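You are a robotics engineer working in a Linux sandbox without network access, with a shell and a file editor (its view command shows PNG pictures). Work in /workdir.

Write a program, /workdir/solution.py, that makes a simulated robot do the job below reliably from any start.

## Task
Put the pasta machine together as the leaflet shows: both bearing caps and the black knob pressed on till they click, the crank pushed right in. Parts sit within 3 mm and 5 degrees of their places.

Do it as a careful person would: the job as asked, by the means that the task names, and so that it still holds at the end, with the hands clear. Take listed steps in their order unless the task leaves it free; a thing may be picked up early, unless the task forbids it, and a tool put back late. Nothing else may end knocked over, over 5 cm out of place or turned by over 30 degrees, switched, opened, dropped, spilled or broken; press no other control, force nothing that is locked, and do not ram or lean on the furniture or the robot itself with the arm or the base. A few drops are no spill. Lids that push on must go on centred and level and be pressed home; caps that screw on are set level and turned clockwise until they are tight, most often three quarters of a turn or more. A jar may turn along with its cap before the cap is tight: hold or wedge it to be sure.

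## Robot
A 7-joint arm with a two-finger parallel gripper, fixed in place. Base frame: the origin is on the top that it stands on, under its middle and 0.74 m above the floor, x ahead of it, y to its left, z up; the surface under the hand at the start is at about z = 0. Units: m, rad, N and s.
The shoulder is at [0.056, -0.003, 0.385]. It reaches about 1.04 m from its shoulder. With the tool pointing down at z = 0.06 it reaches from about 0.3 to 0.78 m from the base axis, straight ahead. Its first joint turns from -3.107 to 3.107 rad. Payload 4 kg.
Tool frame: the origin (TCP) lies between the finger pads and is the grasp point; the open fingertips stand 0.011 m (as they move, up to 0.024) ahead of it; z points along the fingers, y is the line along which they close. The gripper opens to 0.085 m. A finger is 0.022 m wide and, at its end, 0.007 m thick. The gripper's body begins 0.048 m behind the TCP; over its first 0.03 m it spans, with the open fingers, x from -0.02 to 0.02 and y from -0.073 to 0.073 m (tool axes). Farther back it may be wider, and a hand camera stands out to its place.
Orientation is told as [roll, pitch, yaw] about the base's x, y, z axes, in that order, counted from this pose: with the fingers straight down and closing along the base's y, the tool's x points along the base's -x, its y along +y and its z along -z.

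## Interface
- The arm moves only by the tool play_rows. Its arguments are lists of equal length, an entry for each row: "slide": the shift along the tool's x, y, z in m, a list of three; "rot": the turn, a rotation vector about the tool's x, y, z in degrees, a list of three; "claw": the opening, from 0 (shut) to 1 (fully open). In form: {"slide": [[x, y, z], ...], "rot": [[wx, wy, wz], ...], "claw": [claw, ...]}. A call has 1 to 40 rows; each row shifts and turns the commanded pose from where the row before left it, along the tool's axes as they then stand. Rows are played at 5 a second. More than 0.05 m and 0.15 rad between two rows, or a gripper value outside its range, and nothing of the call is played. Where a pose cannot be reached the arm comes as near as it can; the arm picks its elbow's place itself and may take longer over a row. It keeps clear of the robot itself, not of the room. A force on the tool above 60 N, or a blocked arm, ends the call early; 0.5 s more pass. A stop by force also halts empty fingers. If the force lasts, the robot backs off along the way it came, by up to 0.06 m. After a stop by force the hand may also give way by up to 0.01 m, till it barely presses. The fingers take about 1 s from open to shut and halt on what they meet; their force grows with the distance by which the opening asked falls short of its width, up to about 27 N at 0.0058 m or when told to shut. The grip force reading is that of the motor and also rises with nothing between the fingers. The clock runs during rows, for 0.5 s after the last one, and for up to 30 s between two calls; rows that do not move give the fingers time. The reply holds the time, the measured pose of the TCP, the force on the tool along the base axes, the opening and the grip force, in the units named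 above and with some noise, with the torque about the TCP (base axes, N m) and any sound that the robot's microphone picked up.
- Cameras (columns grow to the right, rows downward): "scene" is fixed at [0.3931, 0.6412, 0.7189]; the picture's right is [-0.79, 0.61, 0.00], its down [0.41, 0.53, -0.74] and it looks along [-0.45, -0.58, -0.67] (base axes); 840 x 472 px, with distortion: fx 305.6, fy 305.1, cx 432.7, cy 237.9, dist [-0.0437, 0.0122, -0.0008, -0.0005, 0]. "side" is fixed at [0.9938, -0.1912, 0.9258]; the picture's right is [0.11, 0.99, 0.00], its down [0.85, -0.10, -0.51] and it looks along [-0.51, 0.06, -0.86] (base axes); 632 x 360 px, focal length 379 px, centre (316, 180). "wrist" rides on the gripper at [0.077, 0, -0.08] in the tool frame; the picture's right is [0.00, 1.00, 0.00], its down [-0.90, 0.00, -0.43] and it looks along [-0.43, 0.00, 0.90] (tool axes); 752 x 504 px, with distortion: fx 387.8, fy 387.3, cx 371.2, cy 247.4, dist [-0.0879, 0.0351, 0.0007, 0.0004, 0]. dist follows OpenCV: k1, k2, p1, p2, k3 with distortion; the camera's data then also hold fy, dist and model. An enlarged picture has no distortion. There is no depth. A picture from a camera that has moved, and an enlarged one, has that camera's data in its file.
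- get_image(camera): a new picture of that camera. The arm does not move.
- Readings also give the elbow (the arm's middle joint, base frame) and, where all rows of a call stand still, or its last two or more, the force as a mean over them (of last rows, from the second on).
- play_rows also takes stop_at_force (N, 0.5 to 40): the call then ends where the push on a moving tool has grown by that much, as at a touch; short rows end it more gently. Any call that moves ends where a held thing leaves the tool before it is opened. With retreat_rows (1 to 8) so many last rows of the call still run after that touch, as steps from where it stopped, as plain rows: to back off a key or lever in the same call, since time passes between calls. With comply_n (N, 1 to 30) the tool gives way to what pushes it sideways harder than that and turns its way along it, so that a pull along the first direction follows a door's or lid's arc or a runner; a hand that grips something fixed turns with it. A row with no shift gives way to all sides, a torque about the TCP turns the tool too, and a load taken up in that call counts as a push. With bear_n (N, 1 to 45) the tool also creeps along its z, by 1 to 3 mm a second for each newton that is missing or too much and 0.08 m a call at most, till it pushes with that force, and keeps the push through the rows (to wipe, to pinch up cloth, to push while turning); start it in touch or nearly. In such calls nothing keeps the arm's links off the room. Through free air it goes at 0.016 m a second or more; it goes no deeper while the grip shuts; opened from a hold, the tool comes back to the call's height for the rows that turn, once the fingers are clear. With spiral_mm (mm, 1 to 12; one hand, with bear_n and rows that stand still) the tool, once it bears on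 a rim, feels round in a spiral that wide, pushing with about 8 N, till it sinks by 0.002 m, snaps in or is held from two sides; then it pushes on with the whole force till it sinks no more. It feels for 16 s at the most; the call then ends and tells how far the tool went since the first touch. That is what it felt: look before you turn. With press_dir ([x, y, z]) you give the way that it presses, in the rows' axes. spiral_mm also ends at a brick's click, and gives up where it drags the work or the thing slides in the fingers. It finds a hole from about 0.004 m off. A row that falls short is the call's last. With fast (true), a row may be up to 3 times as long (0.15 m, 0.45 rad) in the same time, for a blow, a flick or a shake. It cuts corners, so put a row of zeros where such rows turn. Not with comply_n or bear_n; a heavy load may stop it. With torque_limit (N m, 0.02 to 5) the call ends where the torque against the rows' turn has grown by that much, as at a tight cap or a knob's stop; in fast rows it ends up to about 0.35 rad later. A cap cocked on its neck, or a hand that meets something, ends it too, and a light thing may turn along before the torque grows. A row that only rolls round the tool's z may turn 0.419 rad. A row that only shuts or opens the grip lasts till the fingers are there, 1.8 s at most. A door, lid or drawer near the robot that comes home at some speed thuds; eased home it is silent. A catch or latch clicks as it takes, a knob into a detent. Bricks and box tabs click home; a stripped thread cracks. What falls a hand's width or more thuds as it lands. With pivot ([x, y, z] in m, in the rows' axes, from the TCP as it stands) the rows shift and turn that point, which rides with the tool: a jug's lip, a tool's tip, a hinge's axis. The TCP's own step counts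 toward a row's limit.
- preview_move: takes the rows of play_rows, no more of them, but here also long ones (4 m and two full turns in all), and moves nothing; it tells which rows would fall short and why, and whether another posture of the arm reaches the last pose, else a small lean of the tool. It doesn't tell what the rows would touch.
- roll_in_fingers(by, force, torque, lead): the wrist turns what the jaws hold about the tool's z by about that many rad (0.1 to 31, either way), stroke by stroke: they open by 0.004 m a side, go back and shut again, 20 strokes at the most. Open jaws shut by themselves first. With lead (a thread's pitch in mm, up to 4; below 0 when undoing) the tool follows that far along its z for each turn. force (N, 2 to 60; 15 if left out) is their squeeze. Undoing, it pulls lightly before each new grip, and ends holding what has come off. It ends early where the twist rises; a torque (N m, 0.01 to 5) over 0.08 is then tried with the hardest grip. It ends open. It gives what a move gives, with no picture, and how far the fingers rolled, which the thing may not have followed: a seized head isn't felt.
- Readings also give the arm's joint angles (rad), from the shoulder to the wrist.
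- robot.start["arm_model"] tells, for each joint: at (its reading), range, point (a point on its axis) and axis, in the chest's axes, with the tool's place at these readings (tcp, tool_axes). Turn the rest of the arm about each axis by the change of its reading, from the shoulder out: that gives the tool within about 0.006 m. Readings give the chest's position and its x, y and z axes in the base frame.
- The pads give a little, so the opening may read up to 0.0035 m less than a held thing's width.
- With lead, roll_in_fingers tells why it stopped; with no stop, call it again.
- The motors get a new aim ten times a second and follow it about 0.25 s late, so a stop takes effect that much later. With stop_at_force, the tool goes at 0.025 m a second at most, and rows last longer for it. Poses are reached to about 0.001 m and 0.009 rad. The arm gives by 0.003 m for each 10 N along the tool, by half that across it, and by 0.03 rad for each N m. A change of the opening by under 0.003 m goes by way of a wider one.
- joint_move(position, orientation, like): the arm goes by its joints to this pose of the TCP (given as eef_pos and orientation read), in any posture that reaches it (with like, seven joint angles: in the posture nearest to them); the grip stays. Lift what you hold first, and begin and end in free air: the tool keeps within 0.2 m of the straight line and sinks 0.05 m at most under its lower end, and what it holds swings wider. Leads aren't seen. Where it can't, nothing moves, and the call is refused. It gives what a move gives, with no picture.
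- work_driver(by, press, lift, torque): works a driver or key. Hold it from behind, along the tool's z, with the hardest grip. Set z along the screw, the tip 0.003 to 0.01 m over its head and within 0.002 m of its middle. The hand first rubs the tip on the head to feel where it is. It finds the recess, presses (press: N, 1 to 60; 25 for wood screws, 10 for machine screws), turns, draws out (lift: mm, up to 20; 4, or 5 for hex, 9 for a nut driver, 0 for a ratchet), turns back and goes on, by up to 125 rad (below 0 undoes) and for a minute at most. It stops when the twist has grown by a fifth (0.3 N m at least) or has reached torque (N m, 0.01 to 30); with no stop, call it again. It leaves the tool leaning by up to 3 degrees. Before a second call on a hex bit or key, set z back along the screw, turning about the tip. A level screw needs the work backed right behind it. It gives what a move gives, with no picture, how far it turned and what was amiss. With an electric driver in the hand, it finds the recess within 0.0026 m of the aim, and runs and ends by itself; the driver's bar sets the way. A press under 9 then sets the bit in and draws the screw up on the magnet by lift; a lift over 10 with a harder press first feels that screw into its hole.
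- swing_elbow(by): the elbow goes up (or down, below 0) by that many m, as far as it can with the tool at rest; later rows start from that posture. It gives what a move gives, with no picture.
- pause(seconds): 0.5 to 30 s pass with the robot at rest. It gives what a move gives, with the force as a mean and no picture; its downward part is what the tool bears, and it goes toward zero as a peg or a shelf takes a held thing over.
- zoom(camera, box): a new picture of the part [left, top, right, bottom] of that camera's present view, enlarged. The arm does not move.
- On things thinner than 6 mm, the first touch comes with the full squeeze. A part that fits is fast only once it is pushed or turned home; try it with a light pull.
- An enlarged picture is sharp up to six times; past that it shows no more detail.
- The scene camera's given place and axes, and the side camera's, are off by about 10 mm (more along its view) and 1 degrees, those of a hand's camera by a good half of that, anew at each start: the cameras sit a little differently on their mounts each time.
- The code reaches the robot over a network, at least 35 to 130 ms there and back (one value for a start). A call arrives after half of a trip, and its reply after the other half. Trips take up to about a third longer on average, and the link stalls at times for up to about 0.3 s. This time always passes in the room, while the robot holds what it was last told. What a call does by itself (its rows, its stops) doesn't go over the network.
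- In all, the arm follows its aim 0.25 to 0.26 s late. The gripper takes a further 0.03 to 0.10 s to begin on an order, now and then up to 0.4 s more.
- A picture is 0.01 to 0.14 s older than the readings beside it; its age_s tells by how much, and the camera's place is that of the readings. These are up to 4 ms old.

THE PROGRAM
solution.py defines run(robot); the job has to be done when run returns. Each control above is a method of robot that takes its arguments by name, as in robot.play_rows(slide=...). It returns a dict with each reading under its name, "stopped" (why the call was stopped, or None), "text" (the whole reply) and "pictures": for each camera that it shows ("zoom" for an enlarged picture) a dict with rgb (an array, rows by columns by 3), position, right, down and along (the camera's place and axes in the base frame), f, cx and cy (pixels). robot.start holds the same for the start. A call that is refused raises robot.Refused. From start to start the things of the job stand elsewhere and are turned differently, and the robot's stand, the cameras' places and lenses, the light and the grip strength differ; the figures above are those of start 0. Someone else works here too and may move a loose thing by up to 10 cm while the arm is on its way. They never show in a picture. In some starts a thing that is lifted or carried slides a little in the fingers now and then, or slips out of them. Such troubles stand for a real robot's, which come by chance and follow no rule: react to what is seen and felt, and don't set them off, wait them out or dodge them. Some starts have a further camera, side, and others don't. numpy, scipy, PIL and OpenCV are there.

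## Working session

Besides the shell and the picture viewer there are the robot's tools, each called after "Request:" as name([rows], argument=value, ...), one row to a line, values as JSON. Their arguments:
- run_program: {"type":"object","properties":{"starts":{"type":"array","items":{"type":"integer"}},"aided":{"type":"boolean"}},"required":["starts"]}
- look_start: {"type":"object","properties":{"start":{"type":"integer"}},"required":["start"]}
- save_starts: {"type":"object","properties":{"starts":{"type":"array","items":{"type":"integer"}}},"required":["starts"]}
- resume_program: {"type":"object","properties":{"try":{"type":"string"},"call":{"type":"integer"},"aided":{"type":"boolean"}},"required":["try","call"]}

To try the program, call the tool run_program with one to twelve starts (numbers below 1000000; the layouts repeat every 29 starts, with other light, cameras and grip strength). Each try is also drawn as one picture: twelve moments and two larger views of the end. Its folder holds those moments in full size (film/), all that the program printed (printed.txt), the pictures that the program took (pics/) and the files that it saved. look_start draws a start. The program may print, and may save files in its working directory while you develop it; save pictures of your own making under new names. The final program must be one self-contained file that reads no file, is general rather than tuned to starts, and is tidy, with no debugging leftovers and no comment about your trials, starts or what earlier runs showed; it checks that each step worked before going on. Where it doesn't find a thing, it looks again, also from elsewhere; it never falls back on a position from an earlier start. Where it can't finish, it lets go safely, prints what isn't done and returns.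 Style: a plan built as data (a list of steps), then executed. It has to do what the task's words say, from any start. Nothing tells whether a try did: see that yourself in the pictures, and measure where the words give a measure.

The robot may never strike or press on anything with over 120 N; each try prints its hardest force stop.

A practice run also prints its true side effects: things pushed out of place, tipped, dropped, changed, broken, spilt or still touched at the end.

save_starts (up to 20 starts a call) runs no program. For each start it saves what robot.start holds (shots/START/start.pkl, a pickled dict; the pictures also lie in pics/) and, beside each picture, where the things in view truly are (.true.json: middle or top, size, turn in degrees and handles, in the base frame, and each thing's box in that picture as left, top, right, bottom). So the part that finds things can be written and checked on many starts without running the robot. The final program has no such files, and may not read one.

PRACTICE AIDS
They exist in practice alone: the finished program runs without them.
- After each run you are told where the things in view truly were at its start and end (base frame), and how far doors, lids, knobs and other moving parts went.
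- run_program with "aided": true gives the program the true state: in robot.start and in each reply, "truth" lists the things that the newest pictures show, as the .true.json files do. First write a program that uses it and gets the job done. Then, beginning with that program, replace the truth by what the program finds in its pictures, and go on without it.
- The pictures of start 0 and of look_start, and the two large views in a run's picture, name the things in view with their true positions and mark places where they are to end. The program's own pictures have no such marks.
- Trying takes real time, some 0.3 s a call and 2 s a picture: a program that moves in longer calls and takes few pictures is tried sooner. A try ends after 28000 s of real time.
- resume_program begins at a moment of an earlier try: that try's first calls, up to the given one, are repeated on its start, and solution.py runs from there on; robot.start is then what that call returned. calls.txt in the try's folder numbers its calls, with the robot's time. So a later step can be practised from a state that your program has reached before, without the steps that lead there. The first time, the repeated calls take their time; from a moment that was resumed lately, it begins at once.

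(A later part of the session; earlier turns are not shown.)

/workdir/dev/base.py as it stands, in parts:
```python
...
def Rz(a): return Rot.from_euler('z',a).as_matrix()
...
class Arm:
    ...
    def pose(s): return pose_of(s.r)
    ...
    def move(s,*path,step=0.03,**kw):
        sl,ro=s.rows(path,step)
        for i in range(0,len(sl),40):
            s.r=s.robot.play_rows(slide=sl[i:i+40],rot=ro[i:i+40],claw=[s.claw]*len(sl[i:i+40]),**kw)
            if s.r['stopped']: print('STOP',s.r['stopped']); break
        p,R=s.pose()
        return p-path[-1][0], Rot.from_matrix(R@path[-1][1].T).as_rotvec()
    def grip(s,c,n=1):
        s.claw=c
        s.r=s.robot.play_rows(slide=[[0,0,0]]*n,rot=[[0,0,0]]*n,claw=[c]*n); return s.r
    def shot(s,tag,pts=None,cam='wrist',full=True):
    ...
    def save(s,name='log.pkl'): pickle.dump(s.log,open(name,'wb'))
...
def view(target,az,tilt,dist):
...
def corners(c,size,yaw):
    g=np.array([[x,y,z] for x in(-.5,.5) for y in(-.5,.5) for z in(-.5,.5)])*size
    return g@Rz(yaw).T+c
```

```bash
cd /workdir; ls runs/005_start0 ; python3 - <<'E'
import pickle, numpy as np, cv2, glob
np.set_printoptions(precision=4,suppress=True,linewidth=200)
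f=glob.glob('runs/005_start0/**/log.pkl',recursive=True)+glob.glob('log.pkl'); print(f)
L=pickle.load(open(f[0],'rb'))
ims=[]
for tag,k,(p,R),c in L:
    if k=='full':
        print(tag,R.T@(c['position']-p),R.T@c['right'],R.T@c['along'],c['age_s'])
        ims.append(cv2.resize(c['rgb'][:,:,::-1],(470,315),interpolation=cv2.INTER_AREA))
ims=ims[:16]
cv2.imwrite('tmp/a.png',np.vstack([np.hstack(ims[i:i+4]) for i in range(0,16,4)]))
for i,(tag,k,_,c) in enumerate(L): print(i,tag,k,c['f'],c['rgb'].shape)
E
```

```text
calls.txt
film
film.png
log.pkl
pics
printed.txt
solution.py
['runs/005_start0/log.pkl']
frame 200 25 [ 0.0763  0.0002 -0.0801] [0.0013 0.9999 0.0016] [-0.4317 -0.001   0.9021] 0.091
frame 225 0 [ 0.0761  0.     -0.0804] [0.0003 1.     0.001 ] [-0.4306 -0.0007  0.9025] 0.102
frame 225 25 [ 0.0762  0.0002 -0.0798] [0.0013 1.     0.0028] [-0.4304 -0.0021  0.9026] 0.117
frame 225 45 [ 0.0765  0.0002 -0.0796] [0.0012 1.     0.0005] [-0.4309  0.0002  0.9025] 0.1
frame 270 30 [ 0.0765 -0.0004 -0.0796] [0.0017 1.     0.0019] [-0.4296 -0.001   0.9031] 0.111
frame 315 0 [ 0.0768 -0.001  -0.0804] [0.002  1.     0.0023] [-0.4283 -0.0011  0.9036] 0.105
frame 315 25 [ 0.0771 -0.001  -0.0792] [0.0022 0.9999 0.0026] [-0.4297 -0.0015  0.903 ] 0.093
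frame 315 50 [ 0.0772 -0.0009 -0.0793] [ 0.0011  1.     -0.0023] [-0.4285  0.0025  0.9035] 0.098
frame 360 35 [ 0.0773 -0.0009 -0.0797] [ 0.0023  1.     -0.0022] [-0.428   0.003   0.9038] 0.105
frame 405 0 [ 0.0774  0.0002 -0.0794] [-0.      1.     -0.0017] [-0.4311  0.0015  0.9024] 0.099
frame 405 25 [ 0.0777 -0.0004 -0.0796] [ 0.0011  1.     -0.0017] [-0.4299  0.0021  0.9029] 0.09
frame 405 55 [ 0.0778 -0.0006 -0.0801] [ 0.001   1.     -0.0027] [-0.4299  0.0028  0.9029] 0.09
frame 450 40 [ 0.0777  0.0007 -0.0798] [-0.0009  1.0001 -0.0022] [-0.4312  0.0015  0.9022] 0.107
frame 480 45 [ 0.0769  0.0008 -0.08  ] [-0.0001  1.      0.0001] [-0.432  -0.0001  0.9019] 0.088
frame 495 0 [ 0.0771  0.001  -0.0798] [-0.001   1.      0.0019] [-0.4338 -0.0022  0.901 ] 0.099
frame 495 25 [ 0.0773  0.0004 -0.0803] [ 0.0011  1.     -0.0016] [-0.4307  0.0019  0.9025] 0.113
frame 495 55 [ 0.0773  0.001  -0.0799] [0.0005 1.     0.0004] [-0.4312 -0.0001  0.9023] 0.105
0 frame 200 25 full 387.8 (504, 752, 3)
1 frame 200 25 zoom 522.7 (503, 752, 3)
2 knobside 200 25 zoom 978.0 (503, 752, 3)
3 crankside 200 25 zoom 912.4 (503, 752, 3)
4 frame 225 0 full 387.8 (504, 752, 3)
5 frame 225 0 zoom 682.9 (503, 752, 3)
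6 knobside 225 0 zoom 1166.2 (503, 752, 3)
7 crankside 225 0 zoom 1157.2 (503, 752, 3)
8 frame 225 25 full 387.8 (504, 752, 3)
9 frame 225 25 zoom 600.8 (503, 752, 3)
10 knobside 225 25 zoom 1100.4 (503, 752, 3)
11 crankside 225 25 zoom 1106.8 (503, 752, 3)
12 frame 225 45 full 387.8 (504, 752, 3)
13 frame 225 45 zoom 571.4 (503, 752, 3)
14 knobside 225 45 zoom 1163.2 (503, 752, 3)
15 crankside 225 45 zoom 1161.5 (503, 752, 3)
16 frame 270 30 full 387.8 (504, 752, 3)
17 frame 270 30 zoom 457.7 (503, 752, 3)
18 knobside 270 30 zoom 816.8 (503, 752, 3)
19 crankside 270 30 zoom 1061.1 (503, 752, 3)
20 frame 315 0 full 387.8 (504, 752, 3)
21 frame 315 0 zoom 456.6 (503, 752, 3)
22 knobside 315 0 zoom 1261.9 (503, 752, 3)
23 crankside 315 0 zoom 1330.3 (503, 752, 3)
24 frame 315 25 full 387.8 (504, 752, 3)
25 frame 315 25 zoom 516.5 (503, 752, 3)
26 knobside 315 25 zoom 1208.0 (503, 752, 3)
27 crankside 315 25 zoom 1422.3 (503, 752, 3)
28 frame 315 50 full 387.8 (504, 752, 3)
29 frame 315 50 zoom 561.1 (503, 752, 3)
30 knobside 315 50 zoom 978.9 (503, 752, 3)
31 crankside 315 50 zoom 1723.9 (503, 752, 3)
32 frame 360 35 full 387.8 (504, 752, 3)
33 frame 360 35 zoom 466.6 (503, 752, 3)
34 knobside 360 35 zoom 783.9 (503, 752, 3)
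35 crankside 360 35 zoom 1087.1 (503, 752, 3)
36 frame 405 0 full 387.8 (504, 752, 3)
37 frame 405 0 zoom 681.2 (503, 752, 3)
38 knobside 405 0 zoom 1166.8 (503, 752, 3)
39 crankside 405 0 zoom 1155.5 (503, 752, 3)
40 frame 405 25 full 387.8 (504, 752, 3)
41 frame 405 25 zoom 600.9 (503, 752, 3)
42 knobside 405 25 zoom 1082.4 (503, 752, 3)
43 crankside 405 25 zoom 1085.5 (503, 752, 3)
44 frame 405 55 full 387.8 (504, 752, 3)
45 frame 405 55 zoom 573.0 (503, 752, 3)
46 knobside 405 55 zoom 1176.0 (503, 752, 3)
47 crankside 405 55 zoom 1166.2 (503, 752, 3)
48 frame 450 40 full 387.8 (504, 752, 3)
49 frame 450 40 zoom 474.3 (503, 752, 3)
50 knobside 450 40 zoom 1097.6 (503, 752, 3)
51 crankside 450 40 zoom 784.5 (503, 752, 3)
52 frame 480 45 full 387.8 (504, 752, 3)
53 frame 480 45 zoom 489.6 (503, 752, 3)
54 knobside 480 45 zoom 1376.5 (503, 752, 3)
55 crankside 480 45 zoom 862.0 (503, 752, 3)
56 frame 495 0 full 387.8 (504, 752, 3)
57 frame 495 0 zoom 457.6 (503, 752, 3)
58 knobside 495 0 zoom 1257.8 (503, 752, 3)
59 crankside 495 0 zoom 1346.9 (503, 752, 3)
60 frame 495 25 full 387.8 (504, 752, 3)
61 frame 495 25 zoom 513.4 (503, 752, 3)
62 knobside 495 25 zoom 1318.6 (503, 752, 3)
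63 crankside 495 25 zoom 1317.8 (503, 752, 3)
64 frame 495 55 full 387.8 (504, 752, 3)
65 frame 495 55 zoom 553.8 (503, 752, 3)
66 knobside 495 55 zoom 1610.9 (503, 752, 3)
67 crankside 495 55 zoom 991.7 (503, 752, 3)
```

View /workdir/tmp/a.png

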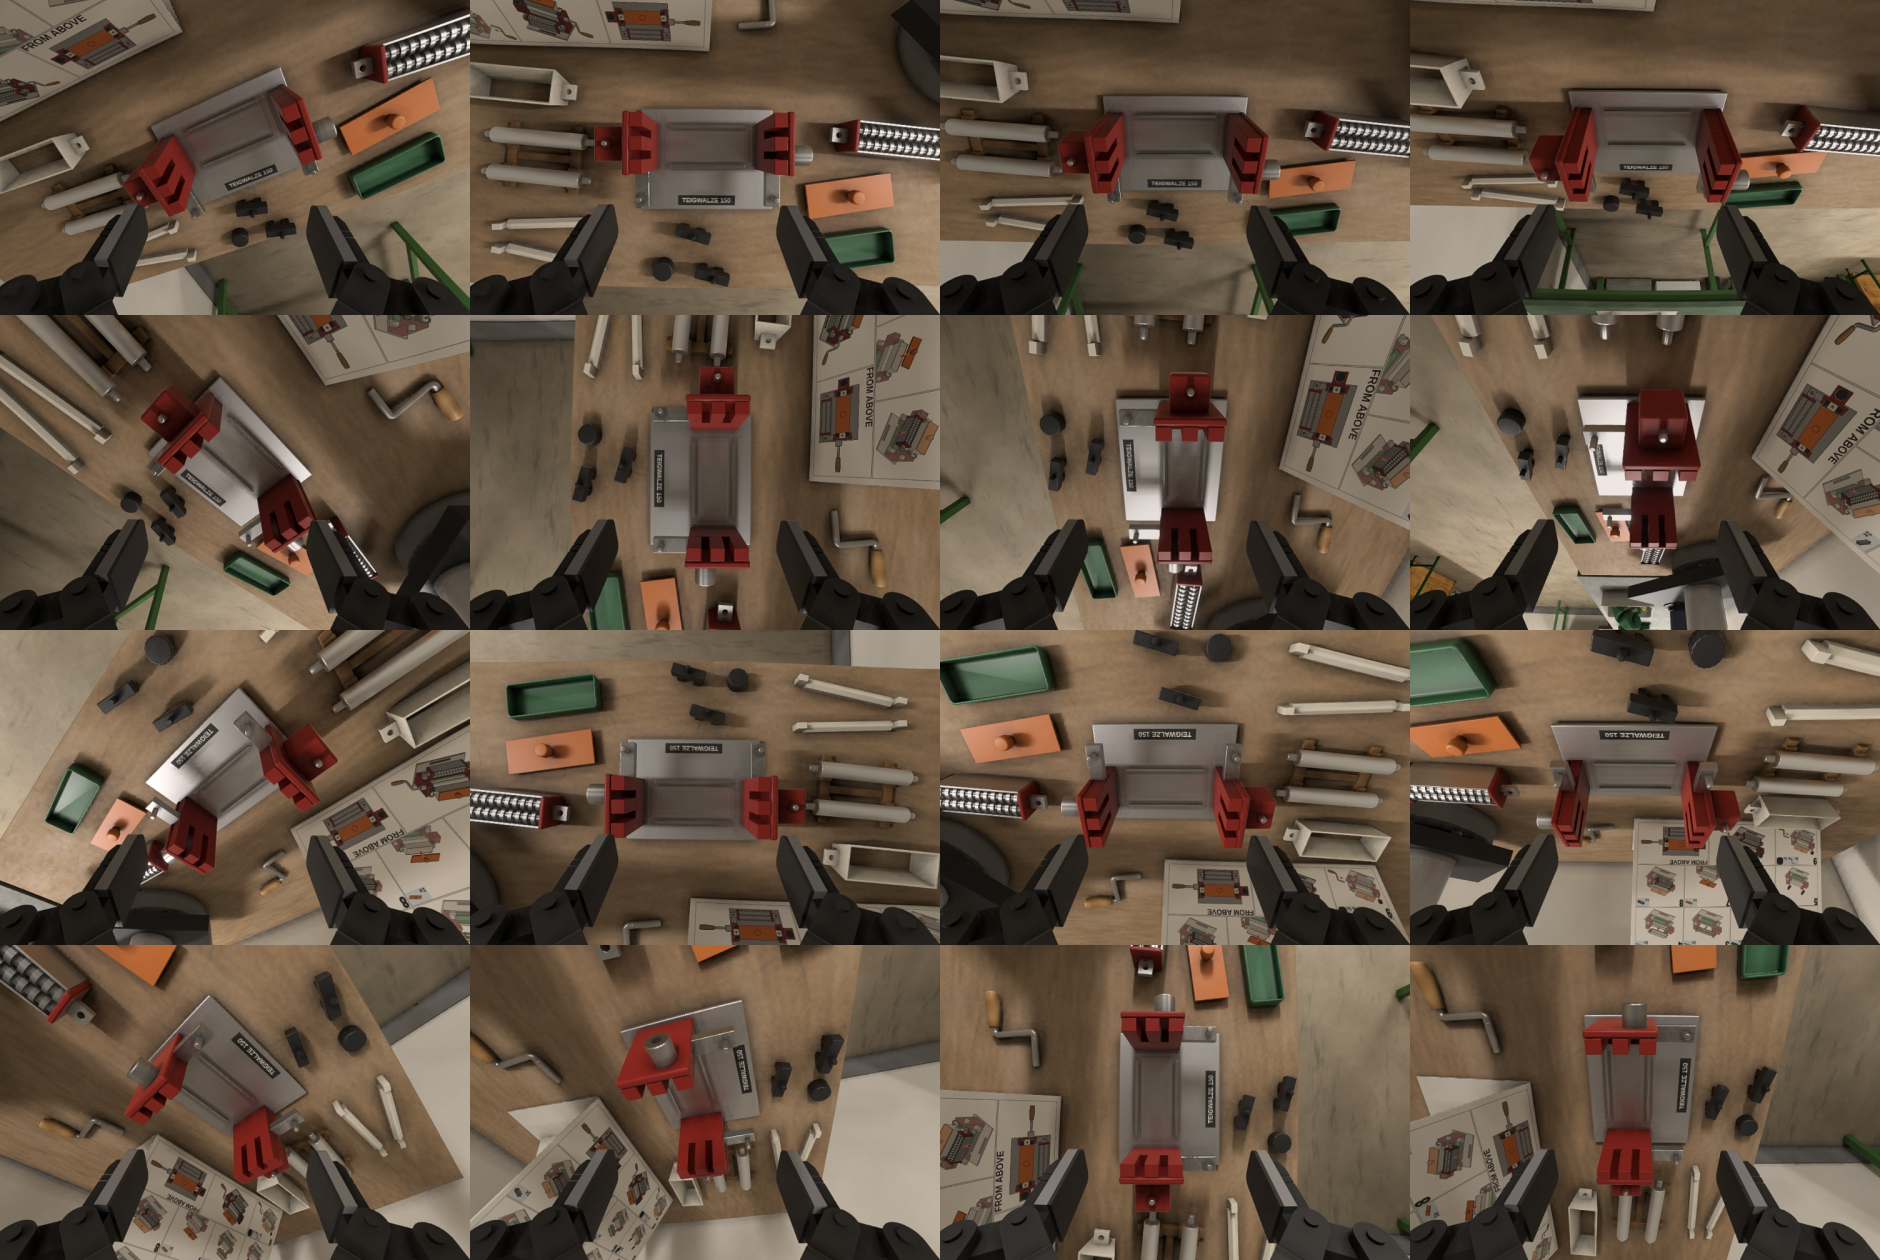

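```bash
cd /workdir; cat > tmp/sheet.py <<'E'
import pickle, numpy as np, cv2, sys
L=pickle.load(open(sys.argv[1],'rb')); idx=[int(a) for a in sys.argv[2:]]
ims=[]
for i in idx:
    im=L[i][3]['rgb'][:503,:752,::-1]
    im=(255*(im/255.)**0.65).astype(np.uint8).copy()
    im=cv2.copyMakeBorder(im,0,503-im.shape[0],0,752-im.shape[1],0)
    cv2.putText(im,f'{i} {L[i][0]}',(5,20),0,0.6,(0,255,255),2); ims.append(im)
while len(ims)%2: ims.append(ims[0]*0)
cv2.imwrite('tmp/a.png',np.vstack([np.hstack(ims[i:i+2]) for i in range(0,len(ims),2)]))
E
python3 tmp/sheet.py runs/005_start0/log.pkl 22 23 58 59 31 55 ; cp tmp/a.png tmp/b.png;  python3 tmp/sheet.py runs/005_start0/log.pkl 66 67 46 47 34 51
```

```text
(no output)
```

View /workdir/tmp/b.png

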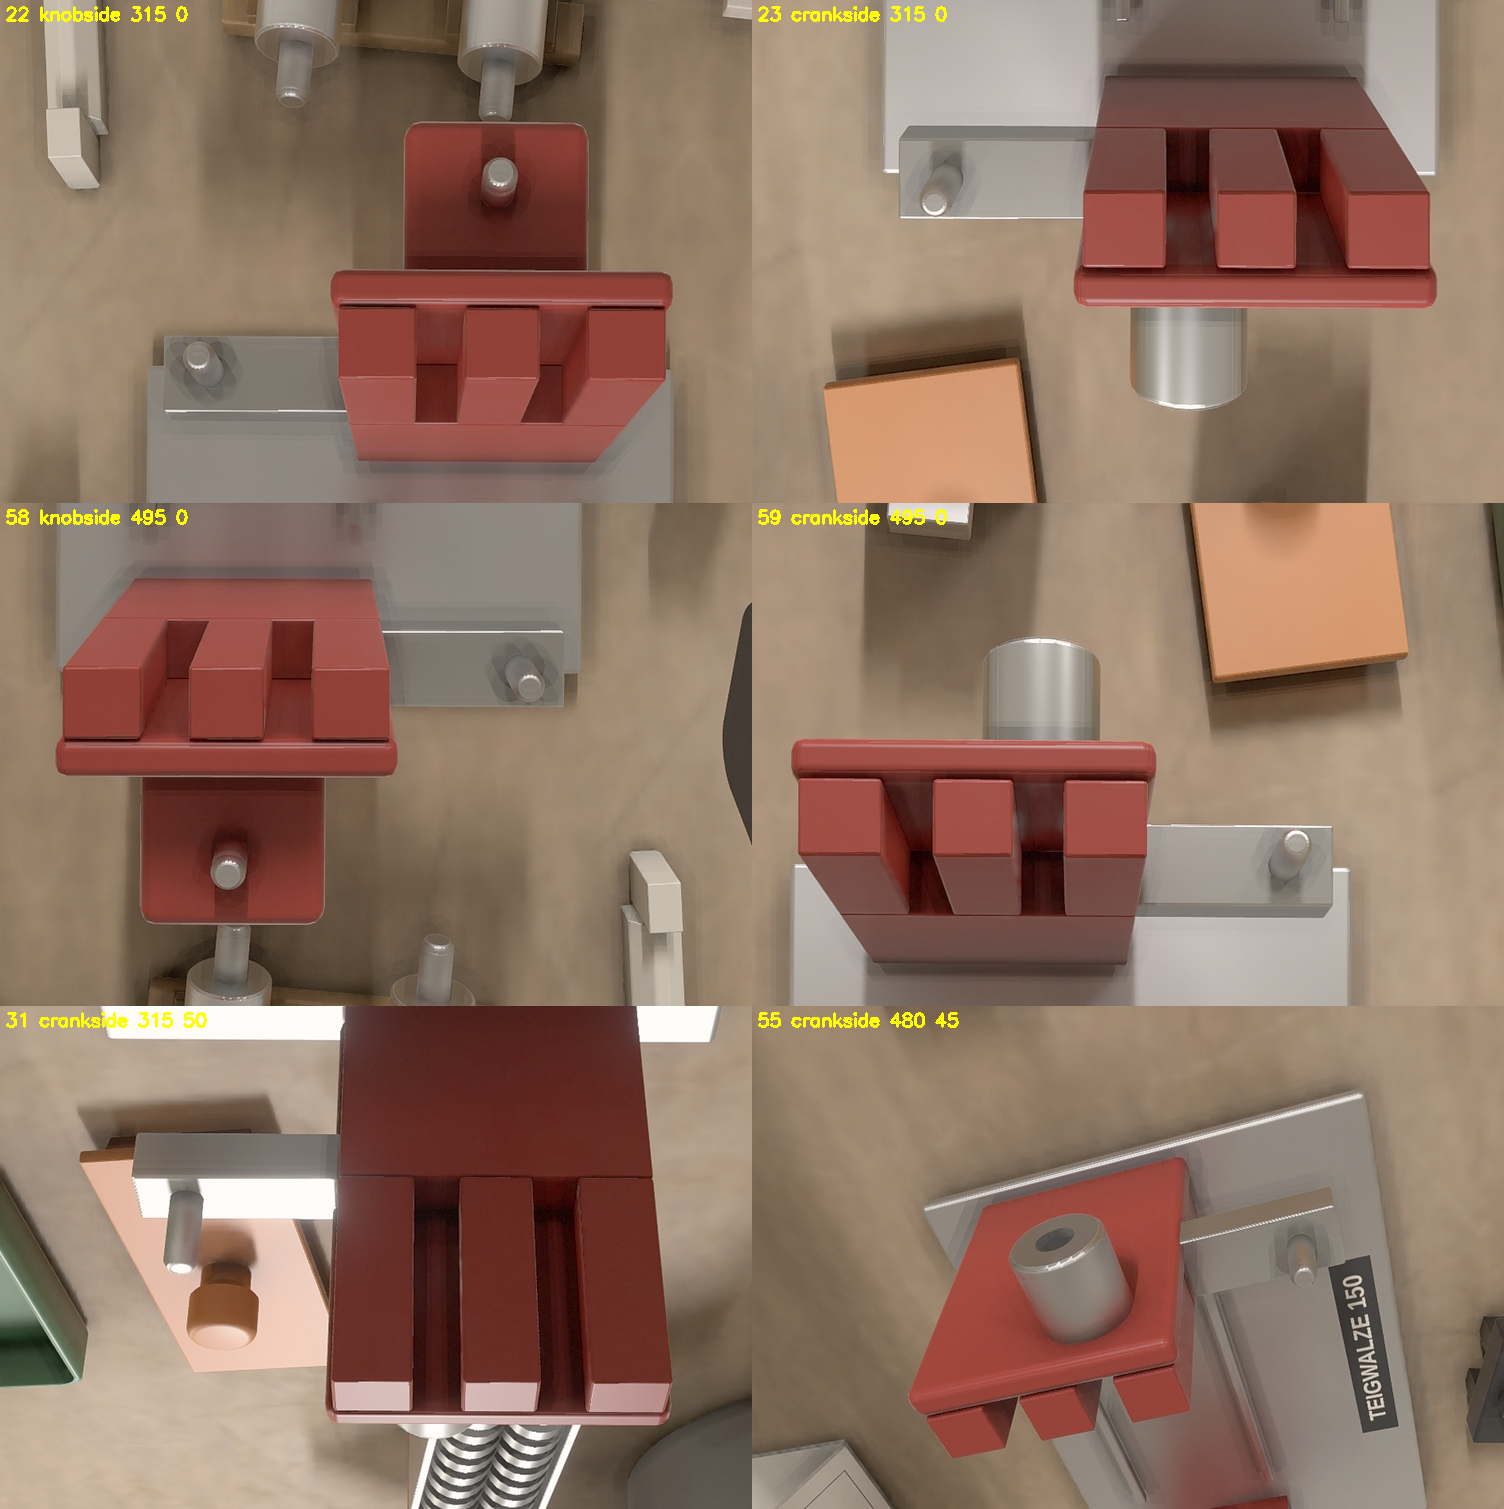

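View /workdir/tmp/a.png

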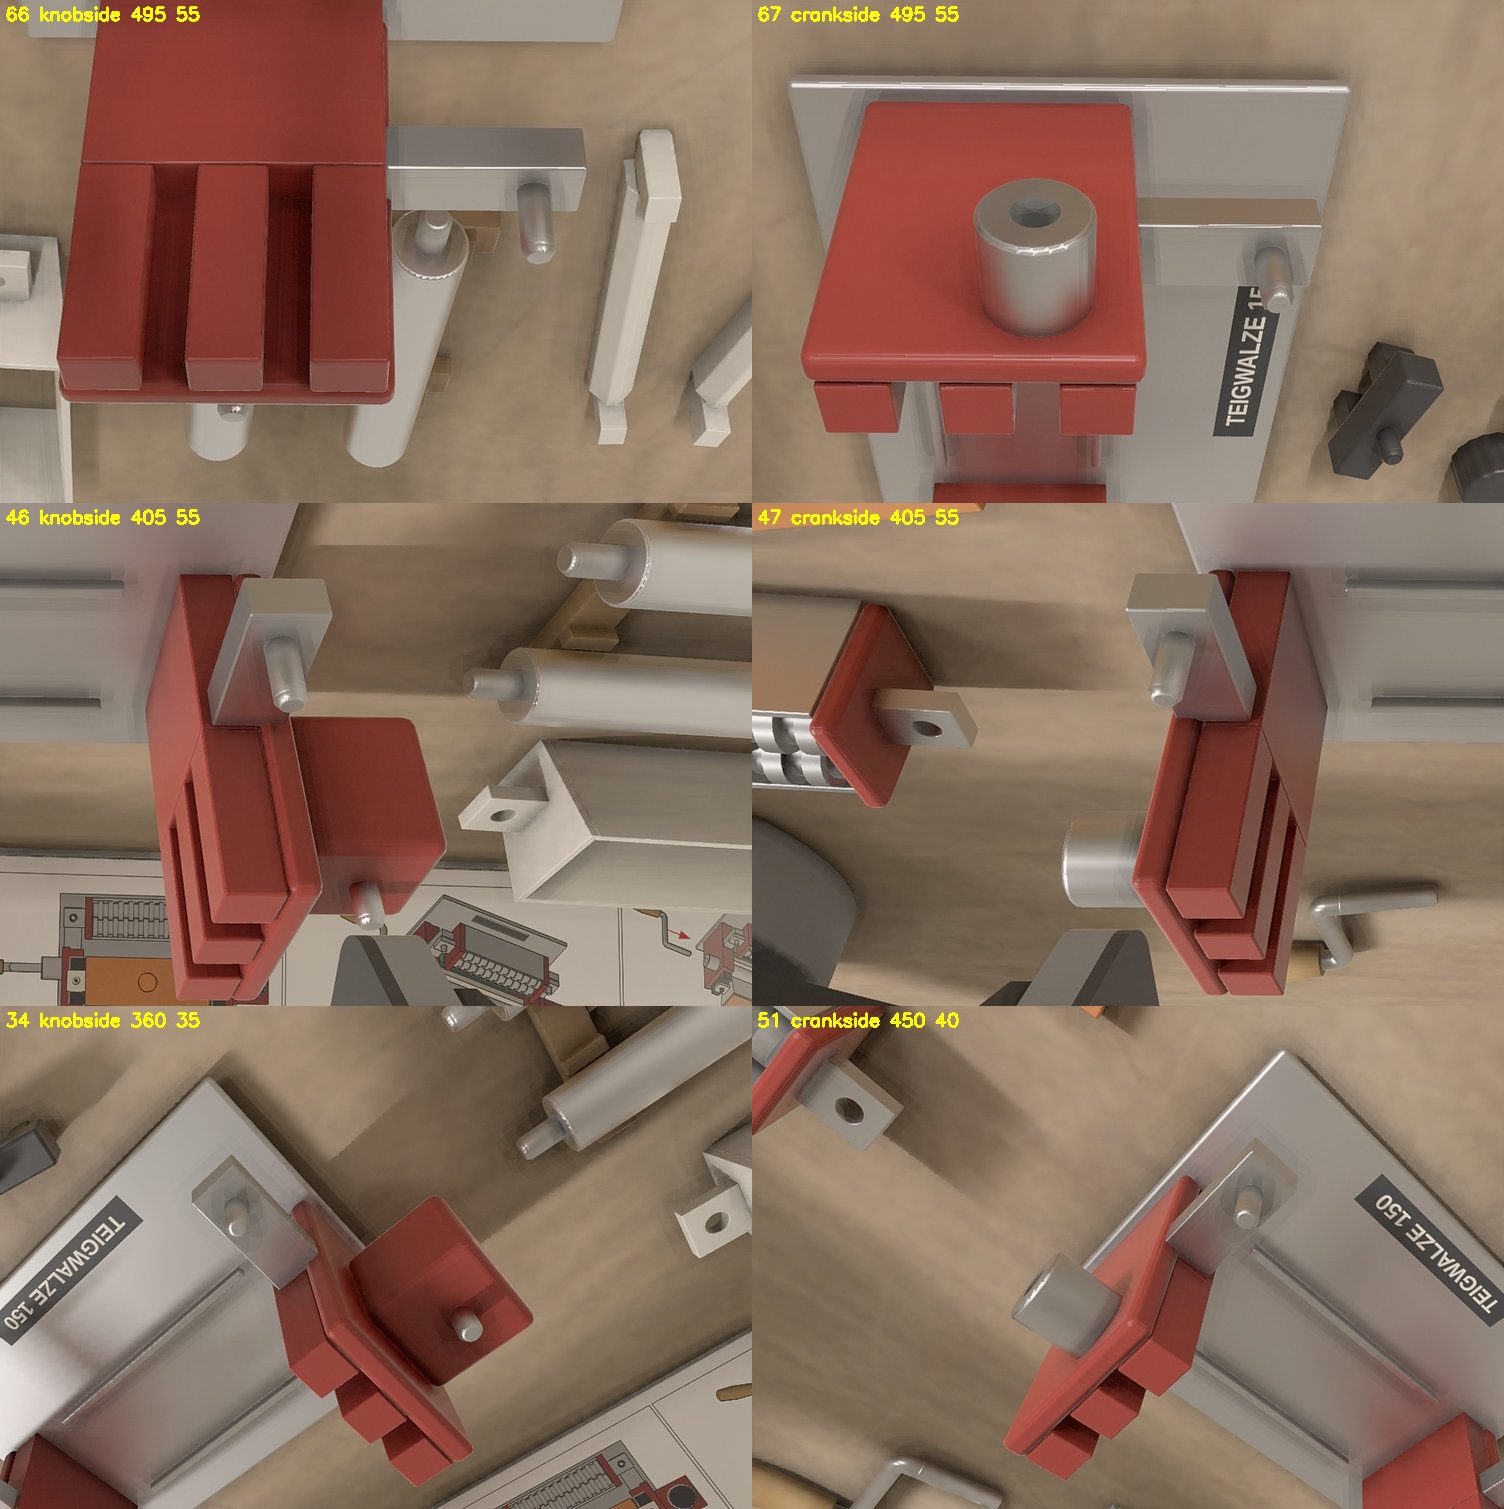

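```bash
cd /workdir; cat > dev/e2.py <<'E'
def run(robot):
    A=Arm(robot)
    T={}
    for t in robot.start['truth']: T.setdefault(t['name'],[]).append(t)
    p,R=A.pose()
    A.move((p+[0.1,0.1,0],R))
    def visit(name,t,seq,size=None,dist=0.25,ends=None):
        c=np.array(t['centre']); y=np.radians(t['yaw']); size=np.array(size or t['size'])+0.012
        for az,tilt in seq:
            p1,R1=view(c,np.radians(az),np.radians(tilt),dist)
            p,R=A.pose()
            e=A.move((p1,R1)); print(name,az,tilt,p1,e,A.r['joint angles'])
            A.shot(f'{name} {az} {tilt}',corners(c,size,y))
            if ends:
                for sg in (-1,1):
                    A.shot(f'{name} end{sg} {az} {tilt}',corners(c+Rz(y)@[sg*ends,0,0],[0.05,size[1],size[2]],y),full=False)
    visit('crank',T['crank'][0],[(225,0),(270,25),(315,0),(315,40),(360,25),(405,40)],size=[0.13,0.09,0.02],dist=0.27)
    A.move(view([0.4,-0.1,0.05],np.radians(400),0.4,0.35))
    visit('noodle',T['noodle attachment'][0],[(400,55),(400,25),(400,0),(360,30),(310,50),(310,10)],ends=0.085)
    visit('lid',T['hopper lid'][0],[(323,0),(323,50),(370,40),(413,0),(413,60)],ends=0.06)
    visit('tray',T['crumb tray'][0],[(412,60),(412,25),(412,0),(370,30),(322,0),(322,55)],ends=0.06)
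    visit('cap',T['bearing cap'][1],[(300,0),(300,55),(345,55),(390,0),(390,30),(390,68),(440,50)],dist=0.22)
    visit('knob',T['gap knob'][0],[(400,65),(400,30),(400,0),(330,50)],dist=0.22)
    visit('scraper',T['scraper'][0],[(304,0),(350,10),(394,0),(394,25),(394,50),(440,45),(484,45)],ends=0.08)
    visit('roller',dict(centre=[0.638,-0.357,0.02],yaw=130,size=[0.182,0.11,0.03]),[(470,45),(440,30),(400,0),(400,40),(310,0)],ends=0.08,dist=0.28)
    visit('hopper',T['hopper'][0],[(350,10),(399,0),(399,25),(399,50),(440,40)],ends=0.08,dist=0.28)
    A.move(view([0.5,-0.2,0.05],np.radians(400),0.4,0.35))
    # the fingers at several openings
    for c in (1,0.7,0.5,0.3,0.15,0):
        A.grip(c,3); print(c,A.r['finger_gap'],A.r['grasp_force'])
        A.shot(f'fingers {c}')
        r=robot.zoom(camera='wrist',box=[140,280,610,504]); A.log.append((f'fingers {c}','zoom',A.pose(),r['pictures']['zoom']))
    r=robot.get_image(camera='side'); c=r['pictures']['side']; A.pic=c
    A.shot('hand side',corners(A.pose()[0]+[0,0,0.08],[0.2,0.2,0.25],0),cam='side')
    A.shot('hand scene',corners(A.pose()[0]+[0,0,0.08],[0.2,0.2,0.25],0),cam='scene')
    A.save()
E
cat dev/base.py dev/e2.py > solution.py
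```

```text
(no output)
```

Request:
run_program(starts=[0], aided=true)

```text
start 0: the program ran to its end; ended at 131 s after 247 calls; force stops 0; side effects: none; picture: runs/006_start0/film.png
truly, at the start (base frame, m): crumb tray middle [0.391, 0.101, 0.01], turned 142.0 degrees; scraper middle [0.745, -0.231, 0.012], turned 124.0 degrees; steel roller middle [0.66, -0.338, 0.02], turned 40.0 degrees; scraper middle [0.703, -0.27, 0.012], turned 138.0 degrees; steel roller middle [0.615, -0.376, 0.02], turned 40.0 degrees; hopper middle [0.582, -0.459, 0.023], turned 129.0 degrees; hopper lid middle [0.325, 0.04, 0.017], turned 143.0 degrees; noodle attachment middle [0.223, 0.017, 0.026], turned 130.0 degrees; crank middle [0.187, -0.269, 0.009], turned 138.0 degrees; bearing cap middle [0.545, -0.098, 0.021], turned -151.0 degrees; bearing cap middle [0.571, -0.031, 0.021], turned -151.0 degrees; gap knob middle [0.623, -0.089, 0.01], turned -47.0 degrees; leaflet middle [0.394, -0.508, 0.133], turned 132.0 degrees; pasta machine frame middle [0.455, -0.172, 0.058], turned 135.0 degrees
truly, at the end (base frame, m): crumb tray middle [0.391, 0.101, 0.01], turned 142.0 degrees; scraper middle [0.745, -0.231, 0.012], turned 124.0 degrees; steel roller middle [0.66, -0.338, 0.02], turned 40.0 degrees; scraper middle [0.703, -0.27, 0.012], turned 138.0 degrees; steel roller middle [0.615, -0.376, 0.02], turned 40.0 degrees; hopper middle [0.582, -0.459, 0.023], turned 129.0 degrees; hopper lid middle [0.325, 0.04, 0.017], turned 143.0 degrees; noodle attachment middle [0.223, 0.017, 0.026], turned 130.0 degrees; crank middle [0.187, -0.269, 0.009], turned 138.0 degrees; bearing cap middle [0.545, -0.098, 0.021], turned -151.0 degrees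; bearing cap middle [0.571, -0.031, 0.021], turned -151.0 degrees; gap knob middle [0.623, -0.089, 0.01], turned -47.0 degrees; pasta machine frame middle [0.455, -0.172, 0.058], turned 135.0 degrees; roller rest middle [0.638, -0.357, 0.007], turned 130.0 degrees; leaflet middle [0.394, -0.508, 0.133], turned 132.0 degrees
] (array([-0.0006,  0.0005, -0.0006]), array([-0.0099, -0.0031,  0.0005])) [-0.942, 1.358, -1.253, 1.047, 0.967, 1.038, 0.642]
scraper 394 25 [ 0.7697 -0.2135  0.1581] (array([-0.0042, -0.0018,  0.0011]), array([ 0.0228, -0.0285,  0.0003])) [-0.328, 1.459, -1.052, 0.063, 1.011, 1.625, 0.864]
scraper 394 50 [ 0.8186 -0.1805  0.1316] (array([-0.0528, -0.0335,  0.0261]), array([ 0.2597, -0.3842,  0.0021])) [-0.309, 1.47, -1.045, 0.023, 1.016, 1.639, 0.88]
scraper 440 45 [ 0.7579 -0.1536  0.139 ] (array([-0.001 , -0.0002, -0.0008]), array([-0.0002,  0.002 ,  0.0027])) [-0.211, 1.422, -0.97, 0.408, 1.285, 1.588, 1.264]
scraper 484 45 [ 0.7005 -0.1663  0.139 ] (array([-0.0005,  0.0011, -0.0003]), array([ 0.0023, -0.0007,  0.001 ])) [-0.595, 1.239, -1.087, 1.272, 1.447, 1.232, 1.534]
roller 470 45 [ 0.6032 -0.2636  0.1682] (array([ 0.0007, -0.0008,  0.0001]), array([-0.0033, -0.0042, -0.0043])) [-0.85, 1.115, -1.084, 1.489, 1.4, 1.222, 1.367]
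roller 440 30 [ 0.6474 -0.2998  0.1889] (array([-0.0004,  0.0015, -0.0006]), array([0.    , 0.002 , 0.0032])) [-0.766, 1.239, -1.117, 0.883, 1.105, 1.473, 1.382]
roller 400 0 [ 0.6113 -0.3785  0.1953] (array([ 0.0006, -0.0018,  0.0012]), array([-0.0012,  0.0028, -0.0011])) [-1.173, 1.328, -1.292, 0.93, 0.824, 1.267, 1.059]
roller 400 40 [ 0.7037 -0.3009  0.1763] (array([-0.009 , -0.0065,  0.0018]), array([ 0.04  , -0.0568,  0.0018])) [-0.386, 1.443, -0.901, 0.03, 1.063, 1.763, 1.084]
roller 310 0 [ 0.6165 -0.3303  0.1953] (array([-0.0007,  0.0008, -0.0017]), array([-0.0054,  0.0002, -0.0037])) [-0.843, 0.899, -0.705, 1.538, 1.21, 0.761, -1.304]
hopper 350 10 [ 0.5788 -0.4577  0.2016] (array([-0.0001, -0.0003,  0.0005]), array([ 0.0065, -0.0017,  0.0058])) [-1.203, 1.225, -1.204, 1.045, 1.054, 1.176, 0.091]
hopper 399 0 [ 0.5549 -0.48    0.1983] (array([0.0016, 0.0013, 0.0001]), array([-0.002 , -0.0004, -0.0009])) [-1.232, 1.412, -1.44, 0.67, 0.948, 1.471, 1.26]
hopper 399 25 [ 0.615  -0.4314  0.1963] (array([ 0.0007, -0.0014, -0.0013]), array([-0.001 ,  0.0077, -0.0041])) [-0.833, 1.344, -1.183, 0.445, 1.122, 1.618, 1.1]
hopper 399 50 [ 0.6688 -0.3878  0.1619] (array([-0.0287, -0.0221,  0.0171]), array([ 0.135 , -0.1747, -0.0005])) [-0.539, 1.443, -1.04, 0.042, 1.232, 1.747, 1.21]
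hopper 440 40 [ 0.5963 -0.3738  0.1793] (array([-0.0002,  0.0003, -0.0002]), array([-0.0036, -0.0043,  0.0046])) [-0.895, 1.22, -1.121, 1.072, 1.293, 1.429, 1.316]
1 0.0851 0.0
0.7 0.0593 0.1
0.5 0.0425 0.1
0.3 0.025 0.0
0.15 0.0132 0.0
0 0.0 20.7
```

```bash
cd /workdir; ls runs; cat runs/*6_start0/printed.txt; python3 - <<'E'
import pickle
L=pickle.load(open('runs/006_start0/log.pkl','rb'))
print('; '.join(f'{i} {tag}' for i,(tag,k,_,c) in enumerate(L) if k=='zoom'))
E
```

```text
003_start5
004_start0
005_start0
006_start0
crank 225 0 [ 0.2117 -0.2453  0.1743] (array([ 0.0001,  0.0026, -0.001 ]), array([ 0.0074, -0.001 , -0.0005])) [-0.469, 0.494, 0.11, 2.363, 0.801, 0.536, -2.534]
crank 270 25 [ 0.1877 -0.3078  0.1733] (array([-0.0003, -0.0009,  0.0011]), array([-0.0094, -0.004 ,  0.0003])) [-1.754, 0.604, -0.796, 2.192, 0.775, 0.63, -1.178]
crank 315 0 [ 0.1633 -0.2443  0.1743] (array([ 0.0104, -0.0294,  0.0001]), array([ 0.1785,  0.0742, -0.3329])) [-2.047, 0.653, -1.115, 2.529, 1.599, 0.539, -1.543]
STOP stopped in row 4: the arm was blocked (upper arm on something outside); the commanded pose is now the measured one
crank 315 40 [ 0.244  -0.3251  0.1576] (array([-0.0461,  0.0305,  0.0135]), array([-0.2734, -0.2136, -0.2187])) [-1.918, 0.756, -1.131, 2.288, 1.166, 0.75, -1.052]
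STOP stopped in row 6: the arm was blocked (upper arm on something outside); the commanded pose is now the measured one
crank 360 25 [ 0.2258 -0.2683  0.1733] (array([-0.019, -0.022,  0.006]), array([-0.0585, -0.0351, -0.52  ])) [-1.899, 0.771, -1.189, 2.26, 1.126, 0.829, -0.574]
crank 405 40 [ 0.2431 -0.212   0.1576] (array([ 0.0002, -0.0003, -0.    ]), array([-0.0019, -0.0008,  0.0027])) [-1.382, 0.906, -1.218, 2.342, 1.262, 1.148, 0.054]
noodle 400 55 [0.2986 0.0814 0.1374] (array([-0.0005,  0.0008, -0.0023]), array([-0.0059,  0.0003,  0.0009])) [-0.154, 1.045, -0.991, 2.004, 0.824, 1.258, -0.665]
noodle 400 25 [0.2458 0.037  0.1721] (array([ 0.0075,  0.0055, -0.003 ]), array([-0.0427,  0.0538,  0.0034])) [-0.648, 0.949, -1.491, 2.534, 1.18, 1.058, -1.035]
noodle 400 0 [ 0.1963 -0.0045  0.1713] (array([ 0.057 ,  0.0471, -0.0022]), array([-0.3237,  0.3875,  0.0038])) [-0.646, 0.949, -1.489, 2.532, 1.178, 1.058, -1.035]
noodle 360 30 [0.2659 0.0177 0.169 ] (array([ 0.0005, -0.0005, -0.0007]), array([ 0.    ,  0.0023, -0.0056])) [-0.813, 0.887, -1.391, 2.484, 1.124, 0.953, -1.442]
noodle 310 50 [ 0.2809 -0.0509  0.1456] (array([ 0.0006, -0.0004,  0.0004]), array([ 0.0012, -0.0026,  0.0018])) [-1.215, 1.082, -1.213, 2.192, 0.831, 1.021, -1.422]
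noodle 310 10 [0.218 0.024 0.175] (array([ 0.035 , -0.0415, -0.0159]), array([0.2956, 0.2488, 0.003 ])) [-1.004, 0.723, -1.154, 2.531, 1.066, 0.648, -1.916]
lid 323 0 [0.298  0.0612 0.1623] (array([-0.0446, -0.0772, -0.0032]), array([ 0.3799,  0.4073, -0.2115])) [-1.054, 0.909, -1.37, 2.531, 1.168, 0.878, -2.101]
lid 323 50 [ 0.3967 -0.0132  0.1366] (array([ 0.0006, -0.0017, -0.0006]), array([-0.0001,  0.0029, -0.005 ])) [-0.895, 1.288, -1.312, 1.82, 0.906, 1.318, -1.377]
lid 370 40 [0.391  0.0523 0.1503] (array([0.0008, 0.0021, 0.0012]), array([-0.0021, -0.0046,  0.0008])) [-0.578, 1.229, -1.395, 1.937, 1.08, 1.41, -1.066]
lid 413 0 [0.3038 0.013  0.1623] (array([ 0.0238,  0.0079, -0.0004]), array([-0.0911,  0.1552, -0.1752])) [-1.077, 1.1, -1.503, 2.532, 1.492, 0.906, -0.733]
lid 413 60 [0.3898 0.1272 0.1193] (array([-0.0005,  0.0006, -0.0018]), array([-0.0032,  0.0003, -0.0003])) [-0.005, 1.276, -1.075, 1.6, 0.969, 1.627, -0.456]
tray 412 60 [0.4574 0.1871 0.1123] (array([ 0.001 , -0.0007,  0.0004]), array([-0.0004,  0.0055,  0.0042])) [0.143, 1.353, -1.045, 1.21, 0.979, 1.761, -0.279]
tray 412 25 [0.4091 0.1253 0.1561] (array([-0.0014, -0.0001, -0.0002]), array([ 0.0027, -0.0085, -0.005 ])) [-0.438, 1.059, -1.316, 2.087, 1.229, 1.112, -0.604]
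tray 412 0 [0.3693 0.0744 0.1553] (array([ 0.0001, -0.    ,  0.0003]), array([-0.0012,  0.0032,  0.0029])) [-0.955, 1.145, -1.396, 2.527, 1.798, 0.784, -0.803]
tray 370 30 [0.4332 0.1091 0.153 ] (array([ 0.0012, -0.    ,  0.    ]), array([ 0.0012,  0.0046, -0.0091])) [-0.438, 1.073, -1.244, 1.922, 1.091, 1.162, -1.11]
tray 322 0 [0.3644 0.1227 0.1553] (array([-0.0002, -0.0005,  0.0004]), array([ 0.0023, -0.0044,  0.0008])) [0.459, 0.611, -0.452, 2.374, 1.386, 0.716, -2.806]
tray 322 55 [0.4697 0.0404 0.1214] (array([ 0.0008,  0.    , -0.0004]), array([0.0017, 0.005 , 0.0016])) [-0.628, 1.251, -1.065, 1.51, 0.649, 1.274, -1.169]
cap 300 0 [ 0.5545 -0.001   0.1363] (array([-0.0009,  0.0007,  0.0006]), array([-0.0026, -0.0036,  0.0005])) [-0.117, 0.859, -0.585, 1.861, 1.283, 0.916, -2.358]
cap 300 55 [ 0.609  -0.0954  0.1152] (array([ 0.0001,  0.0001, -0.0005]), array([-0.0009,  0.0035, -0.0004])) [-0.649, 1.391, -1.018, 0.862, 0.597, 1.534, -1.061]
cap 345 55 [ 0.6434 -0.0497  0.1152] (array([-0.0005, -0.    , -0.0007]), array([ 0.0032, -0.005 , -0.0002])) [-0.147, 1.562, -0.892, 0.087, 0.791, 2.026, -0.204]
cap 390 0 [ 0.541  -0.0475  0.1363] (array([0.0003, 0.0004, 0.0021]), array([-0.002 , -0.0001,  0.0011])) [-0.993, 1.079, -1.119, 2.051, 1.539, 0.569, -0.52]
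cap 390 30 [ 0.5949 -0.0164  0.138 ] (array([ 0.0008,  0.0005, -0.0005]), array([ 0.0006,  0.003 , -0.0002])) [-0.501, 1.157, -1.054, 1.398, 1.019, 1.264, -0.152]
cap 390 68 [0.6521 0.0166 0.096 ] (array([-0.0131, -0.0085,  0.0084]), array([ 0.0745, -0.1335,  0.0038])) [0.101, 1.585, -0.819, 0.103, 1.038, 2.037, 0.393]
cap 440 50 [0.5818 0.0344 0.1214] (array([0.0003, 0.0002, 0.0022]), array([ 0.0012,  0.0026, -0.0009])) [-0.166, 1.201, -0.96, 1.368, 1.203, 1.496, 0.396]
knob 400 65 [ 0.6915 -0.0306  0.0898] (array([-0.028 ,  0.0155,  0.0064]), array([ 0.0531, -0.034 ,  0.167 ])) [0.147, 1.611, -0.754, 0.073, 1.152, 1.97, 0.737]
knob 400 30 [ 0.644  -0.0705  0.127 ] (array([-0.0007,  0.0009,  0.0001]), array([-0.0032, -0.0009, -0.0033])) [-0.504, 1.218, -1.018, 1.194, 1.028, 1.309, 0.199]
knob 400 0 [ 0.5963 -0.1105  0.1253] (array([ 0.0007, -0.0011,  0.0006]), array([ 0.0026, -0.0045,  0.001 ])) [-1.056, 1.239, -1.178, 1.728, 1.173, 0.709, 0.22]
knob 330 50 [ 0.6807 -0.1215  0.1104] (array([-0.0058,  0.0017, -0.0007]), array([ 0.0028, -0.0608,  0.0801])) [-0.253, 1.553, -0.84, 0.045, 0.723, 1.916, -0.237]
scraper 304 0 [ 0.7264 -0.2022  0.1573] (array([ 0.0003, -0.0009, -0.0006]), array([ 0.0101, -0.0008, -0.0022])) [-0.424, 1.049, -0.562, 1.222, 1.087, 0.911, -1.482]
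scraper 350 10 [ 0.7367 -0.2288  0.161 ] (array([-0.0008,  0.0001,  0.0021]), array([-0.0026,  0.0019, -0.0039])) [-0.684, 1.18, -0.911, 1.038, 0.965, 1.014, -0.328]
scraper 394 0 [ 0.7162 -0.2496  0.1573] (array([-0.0006,  0.0005, -0.0006]), array([-0.0099, -0.0031,  0.0005])) [-0.942, 1.358, -1.253, 1.047, 0.967, 1.038, 0.642]
scraper 394 25 [ 0.7697 -0.2135  0.1581] (array([-0.0042, -0.0018,  0.0011]), array([ 0.0228, -0.0285,  0.0003])) [-0.328, 1.459, -1.052, 0.063, 1.011, 1.625, 0.864]
scraper 394 50 [ 0.8186 -0.1805  0.1316] (array([-0.0528, -0.0335,  0.0261]), array([ 0.2597, -0.3842,  0.0021])) [-0.309, 1.47, -1.045, 0.023, 1.016, 1.639, 0.88]
scraper 440 45 [ 0.7579 -0.1536  0.139 ] (array([-0.001 , -0.0002, -0.0008]), array([-0.0002,  0.002 ,  0.0027])) [-0.211, 1.422, -0.97, 0.408, 1.285, 1.588, 1.264]
scraper 484 45 [ 0.7005 -0.1663  0.139 ] (array([-0.0005,  0.0011, -0.0003]), array([ 0.0023, -0.0007,  0.001 ])) [-0.595, 1.239, -1.087, 1.272, 1.447, 1.232, 1.534]
roller 470 45 [ 0.6032 -0.2636  0.1682] (array([ 0.0007, -0.0008,  0.0001]), array([-0.0033, -0.0042, -0.0043])) [-0.85, 1.115, -1.084, 1.489, 1.4, 1.222, 1.367]
roller 440 30 [ 0.6474 -0.2998  0.1889] (array([-0.0004,  0.0015, -0.0006]), array([0.    , 0.002 , 0.0032])) [-0.766, 1.239, -1.117, 0.883, 1.105, 1.473, 1.382]
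roller 400 0 [ 0.6113 -0.3785  0.1953] (array([ 0.0006, -0.0018,  0.0012]), array([-0.0012,  0.0028, -0.0011])) [-1.173, 1.328, -1.292, 0.93, 0.824, 1.267, 1.059]
roller 400 40 [ 0.7037 -0.3009  0.1763] (array([-0.009 , -0.0065,  0.0018]), array([ 0.04  , -0.0568,  0.0018])) [-0.386, 1.443, -0.901, 0.03, 1.063, 1.763, 1.084]
roller 310 0 [ 0.6165 -0.3303  0.1953] (array([-0.0007,  0.0008, -0.0017]), array([-0.0054,  0.0002, -0.0037])) [-0.843, 0.899, -0.705, 1.538, 1.21, 0.761, -1.304]
hopper 350 10 [ 0.5788 -0.4577  0.2016] (array([-0.0001, -0.0003,  0.0005]), array([ 0.0065, -0.0017,  0.0058])) [-1.203, 1.225, -1.204, 1.045, 1.054, 1.176, 0.091]
hopper 399 0 [ 0.5549 -0.48    0.1983] (array([0.0016, 0.0013, 0.0001]), array([-0.002 , -0.0004, -0.0009])) [-1.232, 1.412, -1.44, 0.67, 0.948, 1.471, 1.26]
hopper 399 25 [ 0.615  -0.4314  0.1963] (array([ 0.0007, -0.0014, -0.0013]), array([-0.001 ,  0.0077, -0.0041])) [-0.833, 1.344, -1.183, 0.445, 1.122, 1.618, 1.1]
hopper 399 50 [ 0.6688 -0.3878  0.1619] (array([-0.0287, -0.0221,  0.0171]), array([ 0.135 , -0.1747, -0.0005])) [-0.539, 1.443, -1.04, 0.042, 1.232, 1.747, 1.21]
hopper 440 40 [ 0.5963 -0.3738  0.1793] (array([-0.0002,  0.0003, -0.0002]), array([-0.0036, -0.0043,  0.0046])) [-0.895, 1.22, -1.121, 1.072, 1.293, 1.429, 1.316]
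1 0.0851 0.0
0.7 0.0593 0.1
0.5 0.0425 0.1
0.3 0.025 0.0
0.15 0.0132 0.0
0 0.0 20.7
1 crank 225 0; 3 crank 270 25; 5 crank 315 0; 7 crank 315 40; 9 crank 360 25; 11 crank 405 40; 13 noodle 400 55; 14 noodle end-1 400 55; 15 noodle end1 400 55; 17 noodle 400 25; 18 noodle end-1 400 25; 19 noodle end1 400 25; 21 noodle 400 0; 22 noodle end-1 400 0; 23 noodle end1 400 0; 25 noodle 360 30; 26 noodle end-1 360 30; 27 noodle end1 360 30; 29 noodle 310 50; 30 noodle end-1 310 50; 31 noodle end1 310 50; 33 noodle 310 10; 34 noodle end-1 310 10; 35 noodle end1 310 10; 37 lid 323 0; 38 lid end-1 323 0; 39 lid end1 323 0; 41 lid 323 50; 42 lid end-1 323 50; 43 lid end1 323 50; 45 lid 370 40; 46 lid end-1 370 40; 47 lid end1 370 40; 49 lid 413 0; 50 lid end-1 413 0; 51 lid end1 413 0; 53 lid 413 60; 54 lid end-1 413 60; 55 lid end1 413 60; 57 tray 412 60; 58 tray end-1 412 60; 59 tray end1 412 60; 61 tray 412 25; 62 tray end-1 412 25; 63 tray end1 412 25; 65 tray 412 0; 66 tray end-1 412 0; 67 tray end1 412 0; 69 tray 370 30; 70 tray end-1 370 30; 71 tray end1 370 30; 73 tray 322 0; 74 tray end-1 322 0; 75 tray end1 322 0; 77 tray 322 55; 78 tray end-1 322 55; 79 tray end1 322 55; 81 cap 300 0; 83 cap 300 55; 85 cap 345 55; 87 cap 390 0; 89 cap 390 30; 91 cap 390 68; 93 cap 440 50; 95 knob 400 65; 97 knob 400 30; 99 knob 400 0; 101 knob 330 50; 103 scraper 304 0; 104 scraper end-1 304 0; 105 scraper end1 304 0; 107 scraper 350 10; 108 scraper end-1 350 10; 109 scraper end1 350 10; 111 scraper 394 0; 112 scraper end-1 394 0; 113 scraper end1 394 0; 115 scraper 394 25; 116 scraper end-1 394 25; 117 scraper end1 394 25; 119 scraper 394 50; 120 scraper end-1 394 50; 121 scraper end1 394 50; 123 scraper 440 45; 124 scraper end-1 440 45; 125 scraper end1 440 45; 127 scraper 484 45; 128 scraper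 end-1 484 45; 129 scraper end1 484 45; 131 roller 470 45; 132 roller end-1 470 45; 133 roller end1 470 45; 135 roller 440 30; 136 roller end-1 440 30; 137 roller end1 440 30; 139 roller 400 0; 140 roller end-1 400 0; 141 roller end1 400 0; 143 roller 400 40; 144 roller end-1 400 40; 145 roller end1 400 40; 147 roller 310 0; 148 roller end-1 310 0; 149 roller end1 310 0; 151 hopper 350 10; 152 hopper end-1 350 10; 153 hopper end1 350 10; 155 hopper 399 0; 156 hopper end-1 399 0; 157 hopper end1 399 0; 159 hopper 399 25; 160 hopper end-1 399 25; 161 hopper end1 399 25; 163 hopper 399 50; 164 hopper end-1 399 50; 165 hopper end1 399 50; 167 hopper 440 40; 168 hopper end-1 440 40; 169 hopper end1 440 40; 171 fingers 1; 173 fingers 0.7; 175 fingers 0.5; 177 fingers 0.3; 179 fingers 0.15; 181 fingers 0; 183 hand side; 185 hand scene
```

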